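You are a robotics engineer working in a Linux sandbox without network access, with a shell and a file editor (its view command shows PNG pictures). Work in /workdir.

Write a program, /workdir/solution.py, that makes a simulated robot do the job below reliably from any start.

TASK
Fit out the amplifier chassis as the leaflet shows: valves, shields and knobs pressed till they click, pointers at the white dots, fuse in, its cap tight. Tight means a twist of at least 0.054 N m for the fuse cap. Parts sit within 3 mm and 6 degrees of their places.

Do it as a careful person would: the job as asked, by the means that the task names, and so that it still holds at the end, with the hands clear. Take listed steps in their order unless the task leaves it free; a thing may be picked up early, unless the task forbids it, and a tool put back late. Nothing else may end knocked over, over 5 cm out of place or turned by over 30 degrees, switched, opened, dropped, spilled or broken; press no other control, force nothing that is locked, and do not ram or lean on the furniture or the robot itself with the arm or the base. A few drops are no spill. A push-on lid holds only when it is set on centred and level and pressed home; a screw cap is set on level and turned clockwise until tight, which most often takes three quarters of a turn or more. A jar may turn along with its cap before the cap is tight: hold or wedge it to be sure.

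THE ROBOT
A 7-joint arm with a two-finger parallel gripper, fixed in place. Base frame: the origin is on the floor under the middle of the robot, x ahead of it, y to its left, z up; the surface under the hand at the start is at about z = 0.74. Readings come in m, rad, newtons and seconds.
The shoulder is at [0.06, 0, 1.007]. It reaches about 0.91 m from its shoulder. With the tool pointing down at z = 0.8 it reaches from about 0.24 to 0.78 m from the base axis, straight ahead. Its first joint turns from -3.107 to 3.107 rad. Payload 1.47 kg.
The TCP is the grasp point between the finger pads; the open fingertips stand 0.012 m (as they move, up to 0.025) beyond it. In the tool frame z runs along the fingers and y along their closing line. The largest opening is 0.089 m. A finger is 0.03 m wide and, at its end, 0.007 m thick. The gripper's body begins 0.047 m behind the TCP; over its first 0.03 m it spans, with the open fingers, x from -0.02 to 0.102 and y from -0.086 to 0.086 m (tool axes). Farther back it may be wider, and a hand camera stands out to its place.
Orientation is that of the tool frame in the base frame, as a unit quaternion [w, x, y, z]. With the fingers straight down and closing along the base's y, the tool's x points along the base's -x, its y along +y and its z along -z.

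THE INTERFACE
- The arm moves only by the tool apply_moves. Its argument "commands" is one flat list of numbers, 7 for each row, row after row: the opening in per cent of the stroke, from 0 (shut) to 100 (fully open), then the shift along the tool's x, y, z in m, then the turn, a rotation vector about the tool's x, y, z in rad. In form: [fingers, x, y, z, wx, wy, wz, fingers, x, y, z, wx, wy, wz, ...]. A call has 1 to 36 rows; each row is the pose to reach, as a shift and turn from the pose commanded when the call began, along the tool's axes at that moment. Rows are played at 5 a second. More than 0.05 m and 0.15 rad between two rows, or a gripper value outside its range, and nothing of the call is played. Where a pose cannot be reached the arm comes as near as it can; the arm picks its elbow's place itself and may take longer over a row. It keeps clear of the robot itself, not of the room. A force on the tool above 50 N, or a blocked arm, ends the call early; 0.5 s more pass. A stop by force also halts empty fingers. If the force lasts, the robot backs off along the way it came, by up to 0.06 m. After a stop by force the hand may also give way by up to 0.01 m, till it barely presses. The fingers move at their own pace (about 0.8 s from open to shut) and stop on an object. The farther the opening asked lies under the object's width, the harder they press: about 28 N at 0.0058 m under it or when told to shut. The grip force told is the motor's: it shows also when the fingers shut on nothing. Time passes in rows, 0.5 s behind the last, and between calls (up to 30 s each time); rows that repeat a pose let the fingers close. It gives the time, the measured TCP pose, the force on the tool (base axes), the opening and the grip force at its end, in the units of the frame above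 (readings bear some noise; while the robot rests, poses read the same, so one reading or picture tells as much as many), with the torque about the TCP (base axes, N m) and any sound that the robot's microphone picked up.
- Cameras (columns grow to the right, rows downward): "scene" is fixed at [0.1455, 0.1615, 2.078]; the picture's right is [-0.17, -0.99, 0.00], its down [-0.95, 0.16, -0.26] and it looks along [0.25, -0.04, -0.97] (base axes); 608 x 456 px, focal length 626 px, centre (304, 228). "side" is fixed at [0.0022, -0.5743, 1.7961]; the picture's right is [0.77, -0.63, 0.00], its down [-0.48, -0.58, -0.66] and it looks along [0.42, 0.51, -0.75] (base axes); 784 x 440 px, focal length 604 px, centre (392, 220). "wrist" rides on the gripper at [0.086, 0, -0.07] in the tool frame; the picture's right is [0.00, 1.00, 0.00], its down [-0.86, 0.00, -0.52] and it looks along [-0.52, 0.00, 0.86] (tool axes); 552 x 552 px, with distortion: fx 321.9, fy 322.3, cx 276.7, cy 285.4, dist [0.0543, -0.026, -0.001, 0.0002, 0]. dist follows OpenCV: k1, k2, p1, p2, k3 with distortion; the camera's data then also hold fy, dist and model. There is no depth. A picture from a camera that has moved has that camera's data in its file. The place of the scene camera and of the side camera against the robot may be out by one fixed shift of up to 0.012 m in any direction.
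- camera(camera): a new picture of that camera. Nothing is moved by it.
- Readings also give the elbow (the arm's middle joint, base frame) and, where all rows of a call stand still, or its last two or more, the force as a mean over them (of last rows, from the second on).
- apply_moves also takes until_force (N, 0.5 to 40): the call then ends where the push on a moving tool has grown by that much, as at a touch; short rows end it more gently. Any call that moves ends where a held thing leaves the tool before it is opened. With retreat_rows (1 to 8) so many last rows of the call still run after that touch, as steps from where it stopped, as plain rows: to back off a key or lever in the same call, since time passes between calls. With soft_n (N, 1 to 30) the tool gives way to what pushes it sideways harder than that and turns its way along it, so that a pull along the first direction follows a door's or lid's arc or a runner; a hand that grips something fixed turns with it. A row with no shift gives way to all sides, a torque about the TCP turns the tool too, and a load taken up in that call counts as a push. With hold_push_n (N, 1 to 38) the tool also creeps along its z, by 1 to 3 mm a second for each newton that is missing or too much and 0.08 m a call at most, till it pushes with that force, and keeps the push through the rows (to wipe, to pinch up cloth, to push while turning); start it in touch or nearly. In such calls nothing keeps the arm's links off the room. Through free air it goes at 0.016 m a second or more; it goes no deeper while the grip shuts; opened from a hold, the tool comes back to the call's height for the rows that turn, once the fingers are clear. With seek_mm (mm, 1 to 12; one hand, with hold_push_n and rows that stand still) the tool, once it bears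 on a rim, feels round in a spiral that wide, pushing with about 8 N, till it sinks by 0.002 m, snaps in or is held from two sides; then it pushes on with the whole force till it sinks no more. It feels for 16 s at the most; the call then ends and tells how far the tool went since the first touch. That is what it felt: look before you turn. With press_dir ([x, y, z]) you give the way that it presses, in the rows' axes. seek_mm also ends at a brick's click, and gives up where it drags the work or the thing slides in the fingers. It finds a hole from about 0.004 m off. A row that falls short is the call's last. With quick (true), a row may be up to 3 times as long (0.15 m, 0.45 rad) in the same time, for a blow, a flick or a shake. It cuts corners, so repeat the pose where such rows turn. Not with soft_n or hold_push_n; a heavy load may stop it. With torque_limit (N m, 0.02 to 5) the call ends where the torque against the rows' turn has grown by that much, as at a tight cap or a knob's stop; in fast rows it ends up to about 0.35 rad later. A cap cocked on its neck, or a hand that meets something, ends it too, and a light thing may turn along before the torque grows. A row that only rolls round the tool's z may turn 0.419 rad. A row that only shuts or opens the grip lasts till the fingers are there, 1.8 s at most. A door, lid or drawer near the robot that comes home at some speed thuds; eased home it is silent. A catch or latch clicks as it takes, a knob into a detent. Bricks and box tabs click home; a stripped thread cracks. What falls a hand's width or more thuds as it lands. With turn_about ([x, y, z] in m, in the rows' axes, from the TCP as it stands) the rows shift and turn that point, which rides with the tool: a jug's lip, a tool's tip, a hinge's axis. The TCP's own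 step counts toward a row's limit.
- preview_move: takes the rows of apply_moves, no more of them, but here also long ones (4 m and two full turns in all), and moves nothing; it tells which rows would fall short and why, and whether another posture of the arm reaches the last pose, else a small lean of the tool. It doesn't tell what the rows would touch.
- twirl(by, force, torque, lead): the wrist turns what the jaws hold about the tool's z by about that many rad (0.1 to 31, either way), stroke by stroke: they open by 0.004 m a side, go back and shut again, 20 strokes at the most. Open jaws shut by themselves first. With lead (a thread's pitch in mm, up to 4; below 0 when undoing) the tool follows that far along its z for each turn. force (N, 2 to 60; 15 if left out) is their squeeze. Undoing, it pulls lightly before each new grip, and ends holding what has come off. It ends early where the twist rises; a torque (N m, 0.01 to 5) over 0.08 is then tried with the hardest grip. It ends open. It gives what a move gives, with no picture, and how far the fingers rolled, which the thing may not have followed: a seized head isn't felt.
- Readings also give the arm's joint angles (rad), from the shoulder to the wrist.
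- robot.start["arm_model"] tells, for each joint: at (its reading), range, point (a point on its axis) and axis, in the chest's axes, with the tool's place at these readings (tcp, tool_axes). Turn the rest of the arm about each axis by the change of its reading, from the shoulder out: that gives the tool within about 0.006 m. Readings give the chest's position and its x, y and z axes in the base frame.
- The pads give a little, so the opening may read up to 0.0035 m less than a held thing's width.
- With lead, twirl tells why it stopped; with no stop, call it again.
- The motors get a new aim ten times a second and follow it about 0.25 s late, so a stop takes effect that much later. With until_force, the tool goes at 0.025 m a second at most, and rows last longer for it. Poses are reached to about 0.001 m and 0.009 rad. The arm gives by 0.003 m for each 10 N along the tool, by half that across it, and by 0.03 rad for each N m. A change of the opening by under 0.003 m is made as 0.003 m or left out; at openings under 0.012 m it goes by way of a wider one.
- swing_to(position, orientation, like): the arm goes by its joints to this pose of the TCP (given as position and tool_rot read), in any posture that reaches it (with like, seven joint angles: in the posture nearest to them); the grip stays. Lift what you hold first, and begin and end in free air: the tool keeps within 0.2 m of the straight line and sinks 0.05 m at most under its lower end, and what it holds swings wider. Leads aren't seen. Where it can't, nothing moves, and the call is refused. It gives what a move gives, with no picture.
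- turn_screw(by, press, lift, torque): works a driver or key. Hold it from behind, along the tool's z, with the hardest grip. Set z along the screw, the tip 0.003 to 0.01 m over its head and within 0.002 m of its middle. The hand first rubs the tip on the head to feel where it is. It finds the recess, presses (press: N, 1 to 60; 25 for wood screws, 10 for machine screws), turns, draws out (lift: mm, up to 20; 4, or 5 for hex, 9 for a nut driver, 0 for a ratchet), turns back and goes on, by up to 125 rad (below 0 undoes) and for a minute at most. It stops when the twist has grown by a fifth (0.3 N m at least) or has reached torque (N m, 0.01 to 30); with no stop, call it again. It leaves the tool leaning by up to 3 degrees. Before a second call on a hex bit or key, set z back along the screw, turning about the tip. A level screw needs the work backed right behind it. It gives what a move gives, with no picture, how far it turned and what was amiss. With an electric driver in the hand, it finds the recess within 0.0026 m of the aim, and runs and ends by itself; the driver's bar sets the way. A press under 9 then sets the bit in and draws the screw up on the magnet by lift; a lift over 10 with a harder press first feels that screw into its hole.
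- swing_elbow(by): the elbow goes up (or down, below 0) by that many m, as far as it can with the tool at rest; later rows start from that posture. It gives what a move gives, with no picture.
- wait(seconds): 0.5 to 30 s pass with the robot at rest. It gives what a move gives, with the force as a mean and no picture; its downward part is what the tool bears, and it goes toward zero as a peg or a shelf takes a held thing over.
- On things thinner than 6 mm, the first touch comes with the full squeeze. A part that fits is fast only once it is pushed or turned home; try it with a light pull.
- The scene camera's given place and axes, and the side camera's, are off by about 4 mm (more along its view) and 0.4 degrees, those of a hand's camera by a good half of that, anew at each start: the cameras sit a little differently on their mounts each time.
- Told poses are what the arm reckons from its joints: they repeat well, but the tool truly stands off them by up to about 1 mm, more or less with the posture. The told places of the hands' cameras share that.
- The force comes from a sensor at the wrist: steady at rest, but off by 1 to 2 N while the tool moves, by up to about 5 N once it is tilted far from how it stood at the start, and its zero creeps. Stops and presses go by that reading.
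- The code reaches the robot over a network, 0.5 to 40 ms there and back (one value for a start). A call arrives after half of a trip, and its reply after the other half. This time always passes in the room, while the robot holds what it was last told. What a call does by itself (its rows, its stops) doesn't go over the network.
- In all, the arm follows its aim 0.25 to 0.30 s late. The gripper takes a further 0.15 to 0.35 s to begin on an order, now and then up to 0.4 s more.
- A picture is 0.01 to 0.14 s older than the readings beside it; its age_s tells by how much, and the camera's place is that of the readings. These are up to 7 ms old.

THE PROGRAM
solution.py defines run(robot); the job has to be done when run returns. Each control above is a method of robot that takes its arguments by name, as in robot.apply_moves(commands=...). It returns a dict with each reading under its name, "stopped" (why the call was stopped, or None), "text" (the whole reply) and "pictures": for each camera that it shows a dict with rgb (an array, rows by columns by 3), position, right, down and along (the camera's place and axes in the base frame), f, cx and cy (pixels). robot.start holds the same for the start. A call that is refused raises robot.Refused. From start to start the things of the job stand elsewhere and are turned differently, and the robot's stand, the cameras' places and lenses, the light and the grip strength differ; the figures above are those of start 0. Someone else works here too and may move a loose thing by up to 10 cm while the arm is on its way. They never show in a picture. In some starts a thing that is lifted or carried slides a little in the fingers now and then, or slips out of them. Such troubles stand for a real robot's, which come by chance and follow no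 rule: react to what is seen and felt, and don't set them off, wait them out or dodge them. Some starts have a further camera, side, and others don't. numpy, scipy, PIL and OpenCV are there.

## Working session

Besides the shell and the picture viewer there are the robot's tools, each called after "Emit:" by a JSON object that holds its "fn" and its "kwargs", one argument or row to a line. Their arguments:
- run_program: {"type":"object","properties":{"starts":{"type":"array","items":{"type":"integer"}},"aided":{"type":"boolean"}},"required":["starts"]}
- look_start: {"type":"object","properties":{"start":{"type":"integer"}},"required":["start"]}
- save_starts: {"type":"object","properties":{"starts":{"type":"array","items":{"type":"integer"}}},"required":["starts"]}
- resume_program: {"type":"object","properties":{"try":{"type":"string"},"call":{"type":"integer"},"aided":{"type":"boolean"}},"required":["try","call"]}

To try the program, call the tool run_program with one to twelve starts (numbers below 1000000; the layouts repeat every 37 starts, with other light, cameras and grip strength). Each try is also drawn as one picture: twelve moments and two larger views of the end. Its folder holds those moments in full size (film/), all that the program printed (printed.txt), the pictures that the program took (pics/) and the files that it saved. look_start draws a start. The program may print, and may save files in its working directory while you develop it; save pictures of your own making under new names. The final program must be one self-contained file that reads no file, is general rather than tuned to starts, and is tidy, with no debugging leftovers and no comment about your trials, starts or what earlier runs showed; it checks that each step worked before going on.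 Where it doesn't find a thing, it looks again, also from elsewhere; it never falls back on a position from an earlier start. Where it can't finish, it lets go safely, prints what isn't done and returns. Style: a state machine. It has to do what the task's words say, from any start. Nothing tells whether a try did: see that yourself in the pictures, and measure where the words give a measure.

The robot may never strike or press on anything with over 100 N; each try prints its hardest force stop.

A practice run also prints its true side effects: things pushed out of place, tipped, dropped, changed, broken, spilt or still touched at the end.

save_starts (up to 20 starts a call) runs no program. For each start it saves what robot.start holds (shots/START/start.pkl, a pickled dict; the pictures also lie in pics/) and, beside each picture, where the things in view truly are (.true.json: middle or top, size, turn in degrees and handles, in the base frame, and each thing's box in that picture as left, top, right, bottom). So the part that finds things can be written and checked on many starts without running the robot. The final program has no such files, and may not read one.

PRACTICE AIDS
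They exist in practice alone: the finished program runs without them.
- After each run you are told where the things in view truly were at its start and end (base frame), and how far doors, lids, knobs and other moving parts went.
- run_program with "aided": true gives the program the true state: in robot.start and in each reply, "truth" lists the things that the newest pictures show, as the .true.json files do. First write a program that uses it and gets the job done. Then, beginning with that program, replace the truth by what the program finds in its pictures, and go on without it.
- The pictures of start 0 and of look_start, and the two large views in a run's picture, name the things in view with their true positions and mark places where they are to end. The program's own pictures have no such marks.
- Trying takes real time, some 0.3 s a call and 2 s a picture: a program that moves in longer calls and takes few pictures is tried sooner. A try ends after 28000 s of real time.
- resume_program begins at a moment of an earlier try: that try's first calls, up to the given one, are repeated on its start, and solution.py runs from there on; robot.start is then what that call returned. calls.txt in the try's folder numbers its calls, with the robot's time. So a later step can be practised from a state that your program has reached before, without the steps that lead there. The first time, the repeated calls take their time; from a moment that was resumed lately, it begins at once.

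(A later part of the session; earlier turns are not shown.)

View /workdir/tmp/a.png

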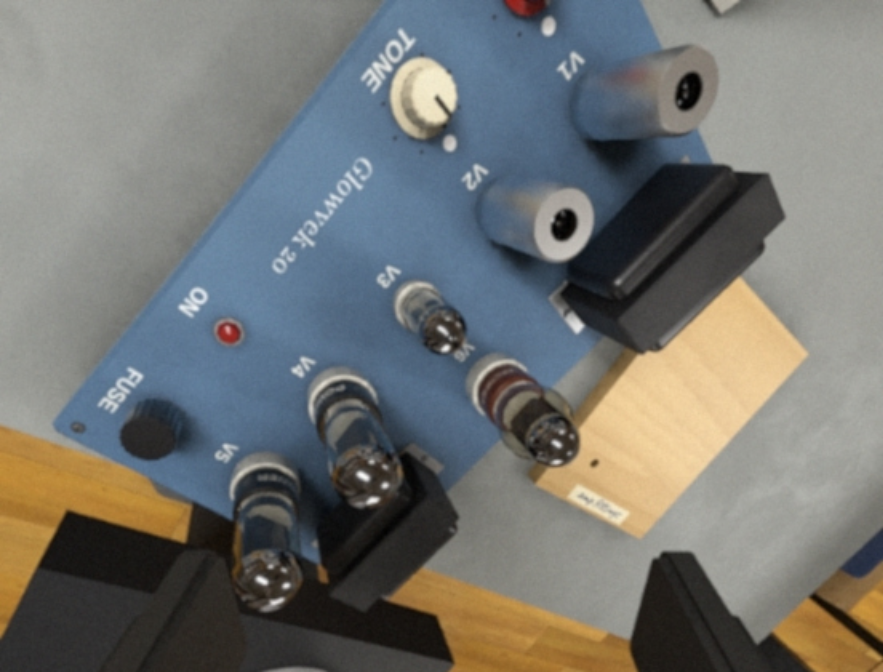

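```bash
cd /workdir && cat build.sh && wc -l src/*.py dev/*.py && cat src/a_base.py src/b_shapes.py
```

```text
#!/bin/bash
# build.sh [extra dev files...]: joins src/*.py (+ extras) into solution.py; tmp/sol.py is always the plain join
cd /workdir; cat src/[a-z]_*.py > tmp/sol.py; cat tmp/sol.py "$@" > solution.py; python -m py_compile solution.py; rm -rf __pycache__
   167 src/a_base.py
   263 src/b_shapes.py
   210 src/c_vision.py
   215 src/d_world.py
   133 src/e_arm.py
   114 src/f_plan.py
   193 src/g_grip.py
   162 src/h_eyes.py
   305 src/i_job.py
    22 dev/hook.py
     1 dev/layouts.py
    18 dev/p1.py
    18 dev/p2.py
    36 dev/p3.py
    36 dev/p4.py
    34 dev/p5.py
    40 dev/p6.py
    70 dev/plib.py
    20 dev/q1.py
    46 dev/q2.py
  2103 total
"""Fits out the valve amplifier chassis as its leaflet shows.

The hand camera finds the furniture and the parts by matching their known shapes to the edges and
colours of several pictures. A state machine then takes the leaflet's steps in order: it fetches
each part, stands it up if it lies about, sets it in by touch, presses or screws it home and checks it.
"""
import collections
import functools
import itertools
from dataclasses import dataclass, replace
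from enum import Enum, IntEnum, auto

import cv2
import numpy as np
from scipy.spatial import cKDTree
from scipy.spatial.transform import Rotation


class Trouble(Exception):
    """A step did not go as planned."""


# ------------------------------------------------------------------------------------ geometry

MM = 0.001
X, Y, Z = np.eye(3)


def norm(v):
    return np.sqrt(dot(v, v))


def dot(a, b):
    return np.einsum('...i,...i', a, b)


def unit(v):
    return v / np.maximum(norm(v), 1e-9)[..., None]


def angle_between(a, b):
    return np.arccos(np.clip(dot(unit(a), unit(b)), -1, 1))


def wrap(angle):
    return (angle + np.pi) % (2 * np.pi) - np.pi


def ramp(x, zero, one):
    return np.clip((x - zero) / (one - zero), 0, 1)


def vec(x=0.0, y=0.0, z=0.0):
    return np.stack(np.broadcast_arrays(x, y, z), -1).astype(float)


def round_about(count):
    return np.arange(count) * 2 * np.pi / count


def combinations(*choices):
    """Every combination of the choices, as one flat array for each."""
    return [grid.ravel() for grid in np.meshgrid(*choices, indexing='ij')]


def pose(position=np.zeros(3), axes=np.eye(3)):
    """A 4 x 4 transform. Like the helpers below, it also works on whole stacks."""
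    position, axes = np.asarray(position), np.asarray(axes)
    result = np.zeros(np.broadcast_shapes(position.shape[:-1], axes.shape[:-2]) + (4, 4))
    result[..., :3, :3], result[..., :3, 3], result[..., 3, 3] = axes, position, 1
    return result


def shift(x=0.0, y=0.0, z=0.0):
    return pose(vec(x, y, z))


def turn(axis, angle=1.0):
    vector = np.asarray(angle, float)[..., None] * axis
    return pose(axes=Rotation.from_rotvec(vector.reshape(-1, 3)).as_matrix().reshape(vector.shape + (3,)))


def place_of(frame):
    return frame[..., :3, 3]


def axis_of(frame, index=2):
    return frame[..., :3, index]


def tilt_of(frame):
    return angle_between(axis_of(frame), Z)


def inverse(frame):
    back = np.swapaxes(frame[..., :3, :3], -1, -2)
    return pose(-(back @ place_of(frame)[..., None])[..., 0], back)


def rotate(frame, vectors):
    return vectors @ np.swapaxes(frame[..., :3, :3], -1, -2)


def transform(frame, points):
    return rotate(frame, points) + (place_of(frame) if np.ndim(points) == 1 else place_of(frame)[..., None, :])


def turn_between(start, end):
    """The rotation vector, in base axes, that takes one frame's axes to the other's."""
    change = end[..., :3, :3] @ np.swapaxes(start[..., :3, :3], -1, -2)
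    return Rotation.from_matrix(change.reshape(-1, 3, 3)).as_rotvec().reshape(change.shape[:-1])


def nudge(frame, step):
    """The frame shifted by step[:3] and turned about its own origin by step[3:], in base axes."""
    return pose(place_of(frame) + step[..., :3], (turn(step[..., 3:]) @ frame)[..., :3, :3])


def step_between(start, end):
    return np.concatenate([place_of(end) - place_of(start), turn_between(start, end)], -1)


def aligned(frame, direction):
    """The frame turned the shortest way till its z points in that direction."""
    swing = unit(np.cross(axis_of(frame), direction)) * angle_between(axis_of(frame), direction)[..., None]
    return nudge(frame, np.concatenate([0 * swing, swing], -1))


@dataclass
class Solid:
    """A box, or a cylinder about z, that blocks the view and the hand."""
    frame: np.ndarray
    half: np.ndarray
    cylinder: bool = False

    @classmethod
    def box(cls, x, y, z):
        span = np.array([x, y, z]) * MM
        return cls(pose(span.mean(1)), np.ptp(span, axis=1) / 2)

    def at(self, frame):
        return Solid(frame @ self.frame, self.half, self.cylinder)

    def corners(self):
        return transform(self.frame, vec(*combinations(*[(-1, 1)] * 3)) * self.half)

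    def distance(self, points):
        local = np.abs(transform(inverse(self.frame), points))
        gap = local - self.half
        if self.cylinder:
            gap = np.stack([norm(local[..., :2]) - self.half[0], gap[..., 2]], -1)
        return norm(np.maximum(gap, 0)) + np.minimum(gap.max(-1), 0)

    def depth(self, eye, rays):
        """How far each ray runs from the eye till it enters the solid."""
        back = inverse(self.frame)
        eye, rays = transform(back, eye), rotate(back, rays) + 1e-12
        walls = (-self.half - eye) / rays, (self.half - eye) / rays
        near, far = np.minimum(*walls).max(-1), np.maximum(*walls).min(-1)
        if self.cylinder:
            level = dot(rays[..., :2], rays[..., :2])
            middle = -dot(rays[..., :2], eye[:2]) / level
            chord = np.sqrt(np.maximum(middle ** 2 - (eye[:2] @ eye[:2] - self.half[0] ** 2) / level, 0))
            near, far = np.maximum(near, middle - chord), np.minimum(far, middle + chord)
        return np.where((near < far) & (near > 0), near, np.inf)


# -------------------------------------------------------------------------------------- shapes
# Sizes in the tables of this section are millimetres.

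DARK, PALE, WHITE, RED, CREAM, STEEL, BLUE, WOOD, GREY = range(9)


def spread(weights, count):
    """Indices of so many samples, laid out evenly by weight."""
    total = np.cumsum(weights)
    return np.searchsorted(total, (np.arange(count) + 0.5) / count * total[-1])


class Lathe:
    """A round thing, with the edges and colours that it shows from any side.

    profile: (height, radius) from the middle of the foot round to the middle of the top.
    rings: (height, radius, weight) of circles that show as edges inside its outline.
    zones: (from height, to height, tone, weight) of its colours.
    faint: the height below which the outline is too frayed to use.
    """

    sight = 0.95

    def __init__(self, profile, rings=(), zones=((0, 100, STEEL, 1),), faint=-1):
        self.profile = np.array(profile) * MM
        self.rings, self.zones, self.faint = rings, zones, faint * MM
        self.length, self.radius = self.profile.max(0)
        self.section = np.zeros((1000, 250), np.uint8)
        cv2.fillPoly(self.section, [np.int32(np.round(self.profile[:, ::-1] * 1e4) + (0, 5))], 1)
        self.section = cv2.erode(self.section, np.ones((7, 7)))
        self.known = {}

    def hides(self, points, eye):
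        ahead = points + unit(eye - points) * np.geomspace(MM, 60 * MM, 14)[:, None, None]
        rows = np.clip(ahead[..., 2] * 1e4 + 5.5, 0, 999).astype(int)
        return self.section[rows, np.minimum(norm(ahead[..., :2]) * 1e4 + 0.5, 249).astype(int)].any(0)

    def seen_from(self, eye, count):
        """Edge points, their tangents, colour spots and their tones for an eye in the x-z plane."""
        around = round_about(72)
        out, along = vec(np.cos(around), np.sin(around)), vec(-np.sin(around), np.cos(around))
        edges = [(out * r * MM + Z * h * MM, along, np.full(72, w * r * MM * around[1])) for h, r, w in self.rings]
        spots, faced = [], None
        for (h0, r0), (h1, r1) in itertools.pairwise(self.profile):
            size = np.hypot(h1 - h0, r1 - r0)
            rise, flare = (h1 - h0) / size, (r1 - r0) / size
            ring, normals = out * r0 + Z * h0, out * rise - Z * flare
            faces = dot(normals, eye - ring) > 0
            if faced is not None and h0 > self.faint:
                edges.append((ring, along, (faces != faced) * r0 * around[1]))
            faced = faces
            steps = int(size / MM) + 1
            for run in (np.arange(steps) + 0.5) / steps * size:
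                h, r = h0 + rise * run, r0 + flare * run
                graze = (r + flare * (eye[2] - h) / rise) / eye[0] if rise > 0 else 1
                if abs(graze) < 1 and h > self.faint:
                    side = vec(graze, np.sqrt(1 - graze ** 2) * np.array([-1, 1]))
                    edges.append((side * r + Z * h, side * flare + Z * rise, np.full(2, size / steps)))
                ring = out * r + Z * h
                area = np.maximum(dot(normals, unit(eye - ring)) - 0.15, 0) ** 2 * r * size / steps
                spots += [(ring, np.full(72, tone), area * weight + 1e-15)
                          for low, high, tone, weight in self.zones if low - 0.01 < h / MM < high + 0.01]
        points, tangents, weights = map(np.concatenate, zip(*edges))
        weights = weights * norm(np.cross(tangents, unit(eye - points))) * ~self.hides(points, eye)
        order = np.argsort(points[:, 1] > 0, kind='stable')
        chosen = order[spread(weights[order], count)]
        places, tones, areas = map(np.concatenate, zip(*spots))
        order = np.random.default_rng(0).permutation(len(places))[:1500]
        order = order[np.argsort(places[order, 2], kind='stable')]
        shown = order[spread(areas[order] * (1e-6 + ~self.hides(places[order], eye)), count // 2)]
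        return points[chosen], tangents[chosen], places[shown], tones[shown]

    def marks(self, frames, eye, count):
        """As seen_from, in the base frame, for a stack of poses."""
        axes = axis_of(frames)
        sight = eye - place_of(frames) - axes * self.length / 2
        side = unit(np.cross(axes, sight + 1e-7 * X))
        facing = pose(place_of(frames), np.stack([np.cross(side, axes), side, axes], -1)).astype(np.float32)
        slope, remove = angle_between(axes, sight) // 0.06, np.round(3 * np.log(np.clip(norm(sight), 0.07, 0.4)))
        keys, which = np.unique(slope + 1j * remove, return_inverse=True)
        for key in keys:
            if (key, count) not in self.known:
                angle = (key.real + 0.5) * 0.06
                place = vec(abs(np.sin(angle)), 0, np.cos(angle)) * np.exp(key.imag / 3) + Z * self.length / 2
                self.known[key, count] = self.seen_from(place, count)
        points, tangents, spots, tones = (np.float32(column)[which]
                                          for column in zip(*(self.known[key, count] for key in keys)))
        return transform(facing, points), rotate(facing, tangents), transform(facing, spots), tones.astype(int)


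class Fixture:
    """A piece of furniture: straight edges, coloured patches, round fittings and solids."""

    sight = 1.4

    def __init__(self, name, outlines, patches, solids, fittings=()):
        self.name, self.solids, self.fittings = name, solids, fittings
        lines = [np.linspace(a, b, int(norm(b - a) / 0.008) + 4)[1:-1]
                 for outline in outlines for a, b in itertools.pairwise(np.array(outline) * MM)]
        self.points = np.concatenate(lines)
        self.tangents = np.concatenate([0 * line + unit(line[-1] - line[0]) for line in lines])
        self.spots = np.concatenate([spots for _, spots in patches]) * MM
        self.tones = np.concatenate([np.full(len(spots), tone) for tone, spots in patches])

    def marks(self, frames, eye, count):
        local_eye = transform(inverse(frames[0]), eye)
        rounds = [lathe.marks(pose(place)[None], local_eye, count // 2) for lathe, place in self.fittings]
        points = np.concatenate([self.points] + [marks[0][0] for marks in rounds])
        tangents = np.concatenate([self.tangents] + [marks[1][0] for marks in rounds])
        return transform(frames, points), rotate(frames, tangents), transform(frames, self.spots), self.tones


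def rectangle(x, y, z):
    return [(-x, -y, z), (x, -y, z), (x, y, z), (-x, y, z), (-x, -y, z)]


def lattice(xs, ys, z):
    return vec(*combinations(xs, ys), z)


def border(x, y, z):
    steps = np.linspace(-0.8, 0.8, 4)
    return np.concatenate([lattice((-x, x), steps * y, z), lattice(steps * x, (-y, y), z)])


def on_leaflet(points):
    return transform(LEAFLET_FACE, np.array(points) * MM) / MM


def socket(inner, outer, height):
    return Lathe([(0, 0), (0, outer), (height, outer), (height, inner), (1, inner), (1, 0)],
                 rings=[(height, outer, 0.7), (height, inner, 1)])


def block(name, height):
    return Fixture(name, [rectangle(70, 100, height)],
                   [(WOOD, border(60, 94, height)), (WOOD, lattice([0], (-50, -20, 20, 50), height)),
                    (GREY, border(86, 116, 0)), (CREAM, lattice((-25, -8, 8, 25), [-84], height))],
                   [Solid.box((-70, 70), (-100, 100), (0, height))])


@dataclass(eq=False)
class Kind:
    """A sort of part.

    bulk: the cylinders (from, to, radius) that it fills; the last is the one to grip.
    rest: the tilt (degrees) and the height of its middle when it lies on its side.
    par: how well its shape usually matches its pictures.
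    hold: the height above its foot at which the fingertips are best put.
    mouth: (height, radius) of the dark opening by which alone its ends can be told apart.
    """
    name: str
    shape: Lathe
    bulk: list
    rest: tuple
    par: float
    hold: float
    stands: bool = True
    mouth: tuple = None

    def __post_init__(self):
        self.length, self.radius = self.shape.length, self.shape.radius
        self.solids = [Solid(shift(z=(low + high) / 2), vec(r, r, (high - low) / 2), True)
                       for low, high, r in np.array(self.bulk) * MM]


def knob(name, tone):
    shape = Lathe([(8, 0), (8, 3), (0, 3), (0, 13.2), (2.3, 13.2), (5, 10.1), (20, 9.1), (20, 0)],
                  [(20, 9.1, 0.7), (0, 13.2, 0.7), (0, 3, 1.5), (5, 10.2, 0.2)], [(0, 20, tone, 1)])
    return Kind(name, shape, [(0, 5, 12.5), (5, 20, 9.7)], (101, 11.3), par=0.6, hold=7)


SMALL_VALVE = Kind('small valve', Lathe(
    [(0, 0), (0, 6), (7, 6), (7, 9.5), (9, 10.6), (45.5, 10.6), (49.5, 9.4), (52.5, 6.3), (54, 2), (56.5, 1), (57, 0)],
    [(10.5, 10.7, 1), (16.8, 10.7, 2), (45, 10.7, 0.3)], [(11.5, 16, PALE, 2), (21, 54, DARK, 1)], faint=7.5),
    [(0, 7, 6), (47, 57, 8), (7, 47, 10.5)], (90, 10.6), par=0.55, hold=26, stands=False)
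BLACK_VALVE = Kind('black valve', Lathe(
    [(0, 0), (0, 9.5), (12, 9.5), (12, 16), (31, 16), (31, 14.7), (77, 14.7), (83.5, 13), (88.8, 8.4), (91, 3), (91, 0)],
    [(31, 16, 0.5), (78, 14.7, 0.3)], [(12, 31, DARK, 1.5), (40, 91, DARK, 1)], faint=11.5),
    [(0, 12, 9.5), (12, 31, 16), (80, 91, 11), (31, 80, 14.2)], (92, 15), par=0.68, hold=55, stands=False)
BROWN_VALVE = Kind('brown valve', Lathe(
    [(0, 0), (0, 9.5), (12, 9.5), (12, 15.8), (29.5, 15.8), (33, 15.3), (48.5, 18.3), (58.5, 18.2), (68, 11.8),
     (74, 11.5), (81, 8.7), (85, 3), (85, 0)],
    [(29.5, 15.8, 0.5), (70, 11.8, 0.3)], [(12, 29, RED, 4), (42, 85, DARK, 1)], faint=11.5),
    [(0, 12, 9.5), (12, 40, 16), (64, 85, 12), (40, 64, 17.8)], (88, 17.5), par=0.4, hold=42, stands=False)
SHIELD = Kind('shield', Lathe(
    [(0, 0), (0, 13.3), (10, 13.3), (11, 14), (62, 14), (62, 0)],
    [(62, 14, 0.7), (62, 5.8, 2), (0, 12.8, 1), (10.5, 13.8, 0.5)], [(15, 61.9, STEEL, 1)]),
    [(0, 10, 13.5), (10, 62, 14)], (90, 14), par=0.55, hold=32, mouth=(62, 5.8))
RED_KNOB, CREAM_KNOB = knob('red knob', RED), knob('cream knob', CREAM)
FUSE = Kind('fuse', Lathe(
    [(0, 0), (0, 3.1), (32, 3.1), (32, 0)],
    [(32, 3.1, 1), (26, 3.1, 0.5), (17.5, 3.1, 1), (6, 3.1, 0.5), (0, 3.1, 1)],
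    [(0, 0, STEEL, 1), (14.5, 16.5, RED, 1), (32, 32, STEEL, 1)]),
    [(0, 32, 3.2)], (90, 3.2), par=0.4, hold=21, stands=False)
CAP = Kind('fuse cap', Lathe(
    [(8, 0), (8, 7), (0, 7), (0, 10.2), (1.5, 10.7), (22, 10.7), (23, 10.2), (23, 0)],
    [(23, 10.3, 0.3), (0, 7, 0.7)], [(0, 22.5, DARK, 1), (22.5, 23, DARK, 0.3)]),
    [(0, 23, 10.8)], (89, 10.8), par=0.78, hold=10, mouth=(0, 7))
VALVES, KNOBS = (SMALL_VALVE, BLACK_VALVE, BROWN_VALVE), (RED_KNOB, CREAM_KNOB)

# Heights of a part's foot over the plate: clear of its seat, surely entered, lowest while held, and home.
# slant: the degrees by which the hand may lean as it sets the part in.
Descent = collections.namedtuple('Descent', 'clear entered lowest home slant')
DESCENTS = {SMALL_VALVE: Descent(13, 11.5, 4, 1, 60), BROWN_VALVE: Descent(17, 15.5, 8, 1, 60),
            BLACK_VALVE: Descent(17, 15.5, 8, 1, 60), SHIELD: Descent(63, 5.5, 2, 0, 15),
            RED_KNOB: Descent(18, 10, 4, 2, 0), CREAM_KNOB: Descent(18, 10, 4, 2, 0),
            FUSE: Descent(14, 4, -3, -10, 45), CAP: Descent(26, 8, 4, 3, 0)}

PLATE = 55
SEATS = {name: vec(x, y, PLATE) * MM for name, (x, y) in {
    'V1': (-122, -6), 'V2': (-61, -6), 'V3': (0, -6), 'V4': (63, -2), 'V5': (126, -2), 'V6': (0, 60),
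    'VOLUME': (-122, -64), 'TONE': (-61, -64), 'FUSE': (126, -64)}.items()}
LEAFLET_STEPS = [(SMALL_VALVE, 'V1'), (SMALL_VALVE, 'V2'), (SMALL_VALVE, 'V3'), (SHIELD, 'V1'), (SHIELD, 'V2'),
                 (BROWN_VALVE, 'V6'), (BLACK_VALVE, 'V4'), (BLACK_VALVE, 'V5'), (RED_KNOB, 'VOLUME'),
                 (CREAM_KNOB, 'TONE'), (FUSE, 'FUSE'), (CAP, 'FUSE')]
SOCKETS = {'V1': socket(6.9, 11.3, 7.2), 'V3': socket(6.8, 12.2, 6.7), 'V4': socket(10, 17.6, 12.3),
           'VOLUME': socket(0.1, 3, 14), 'FUSE': socket(3.1, 7.1, 8.7)}
SOCKETS.update(V2=SOCKETS['V1'], V5=SOCKETS['V4'], V6=SOCKETS['V4'], TONE=SOCKETS['VOLUME'])
WHITE_DOT = Lathe([(0, 0), (0, 3.1), (0.01, 3.1), (0.01, 0)], [(0, 3.1, 9)])
CHASSIS = Fixture(
    'chassis', [rectangle(159, 94, PLATE)],
    [(BLUE, lattice((-148, -92, -30, 30, 95, 148), (-80, -42), PLATE)),
     (BLUE, lattice((-35, 35), (15, 50, 85), PLATE)), (BLUE, lattice((-148, -92, 152), [0], PLATE)),
     (WHITE, np.array([SEATS[name] / MM + (x, 0, 9) for name in ('V3', 'V4', 'V5', 'V6') for x in (-9, 9)])),
     (DARK, lattice((-128, -103, -78, 80, 104, 128), [62], 105)), (GREY, border(190, 125, 0)[::2])],
    [Solid.box((-160, 160), (-95, 95), (0, PLATE)), Solid.box((-143, -62), (37, 88), (PLATE, 113)),
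     Solid.box((66, 142), (37, 88), (PLATE, 105)), Solid.box((64, 76), (-70, -58), (PLATE, 63))],
    [(SOCKETS[name], SEATS[name]) for name in SEATS]
    + [(WHITE_DOT, vec(x, -44.1, PLATE) * MM) for x in (-120, -60)])
VALVE_BLOCK, FITTINGS_BLOCK = block('valve block', 22), block('fittings block', 16)
LEAFLET_FACE = shift(y=-0.0965) @ turn(X, np.radians(60))
LEAFLET = Fixture(
    'leaflet',
    [on_leaflet(np.add(rectangle(210, 152, 0), (0, 153, 0))), on_leaflet(np.add(rectangle(57, 34, 0), (100, 46, 0)))],
    [(BLUE, on_leaflet(np.concatenate([lattice((60, 100, 140), (25, 58), 0), lattice((-125, -95, -70), [35], 0),
                                       lattice((-170, -135), [210], 0)]))),
     (WHITE, on_leaflet(np.concatenate([lattice((-185, -20, 20, 182), (20, 65), 0), lattice((110, 185), [292], 0)])))],
    [Solid.box((-210, 210), (0, 306), (-6, 0)).at(LEAFLET_FACE), Solid.box((-210, 210), (55, 97), (0, 265)),
     Solid.box((-210, 210), (0, 55), (0, 165)), Solid.box((-210, 210), (-50, 0), (0, 78))])

OPEN = 0.0888
LENS = shift(0.0856, 0, -0.0697) @ turn(Y, -0.543) @ turn(Z, np.pi / 2)


def fingertip(width):
    """How far the fingertips stand beyond the TCP; they swing forward as the jaws shut."""
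    return np.sqrt(0.055 ** 2 - (width / 2 - 0.009) ** 2) - 0.030


def hand_solids(width):
    """The gripper and its camera in the tool frame."""
    h, t = width / 2 / MM, fingertip(width) / MM
    solids = [Solid.box((-26, 26), (-52, 52), (-70, -47)), Solid.box((-38, 38), (-52, 52), (-150, -70)),
              Solid.box((-58, -30), (-17, 17), (-125, -88)), Solid.box((72, 108), (-14, 14), (-125, -70)),
              Solid.box((38, 72), (-14, 14), (-150, -100))]
    for side in (-1, 1):
        solids += [Solid.box((-x, x), (side * y0, side * y1), z) for x, y0, y1, z in (
            (15.5, h, h + 7, (t - 11, t)), (15.5, h, h + 13, (t - 42, t - 11)), (15.5, h, h + 21, (t - 60, t - 42)),
            (8, h + 13, h + 34, (t - 70, t - 48)), (8, h + 20, 56 + 0.7 * h, (-90, -40)))]
    return solids
```

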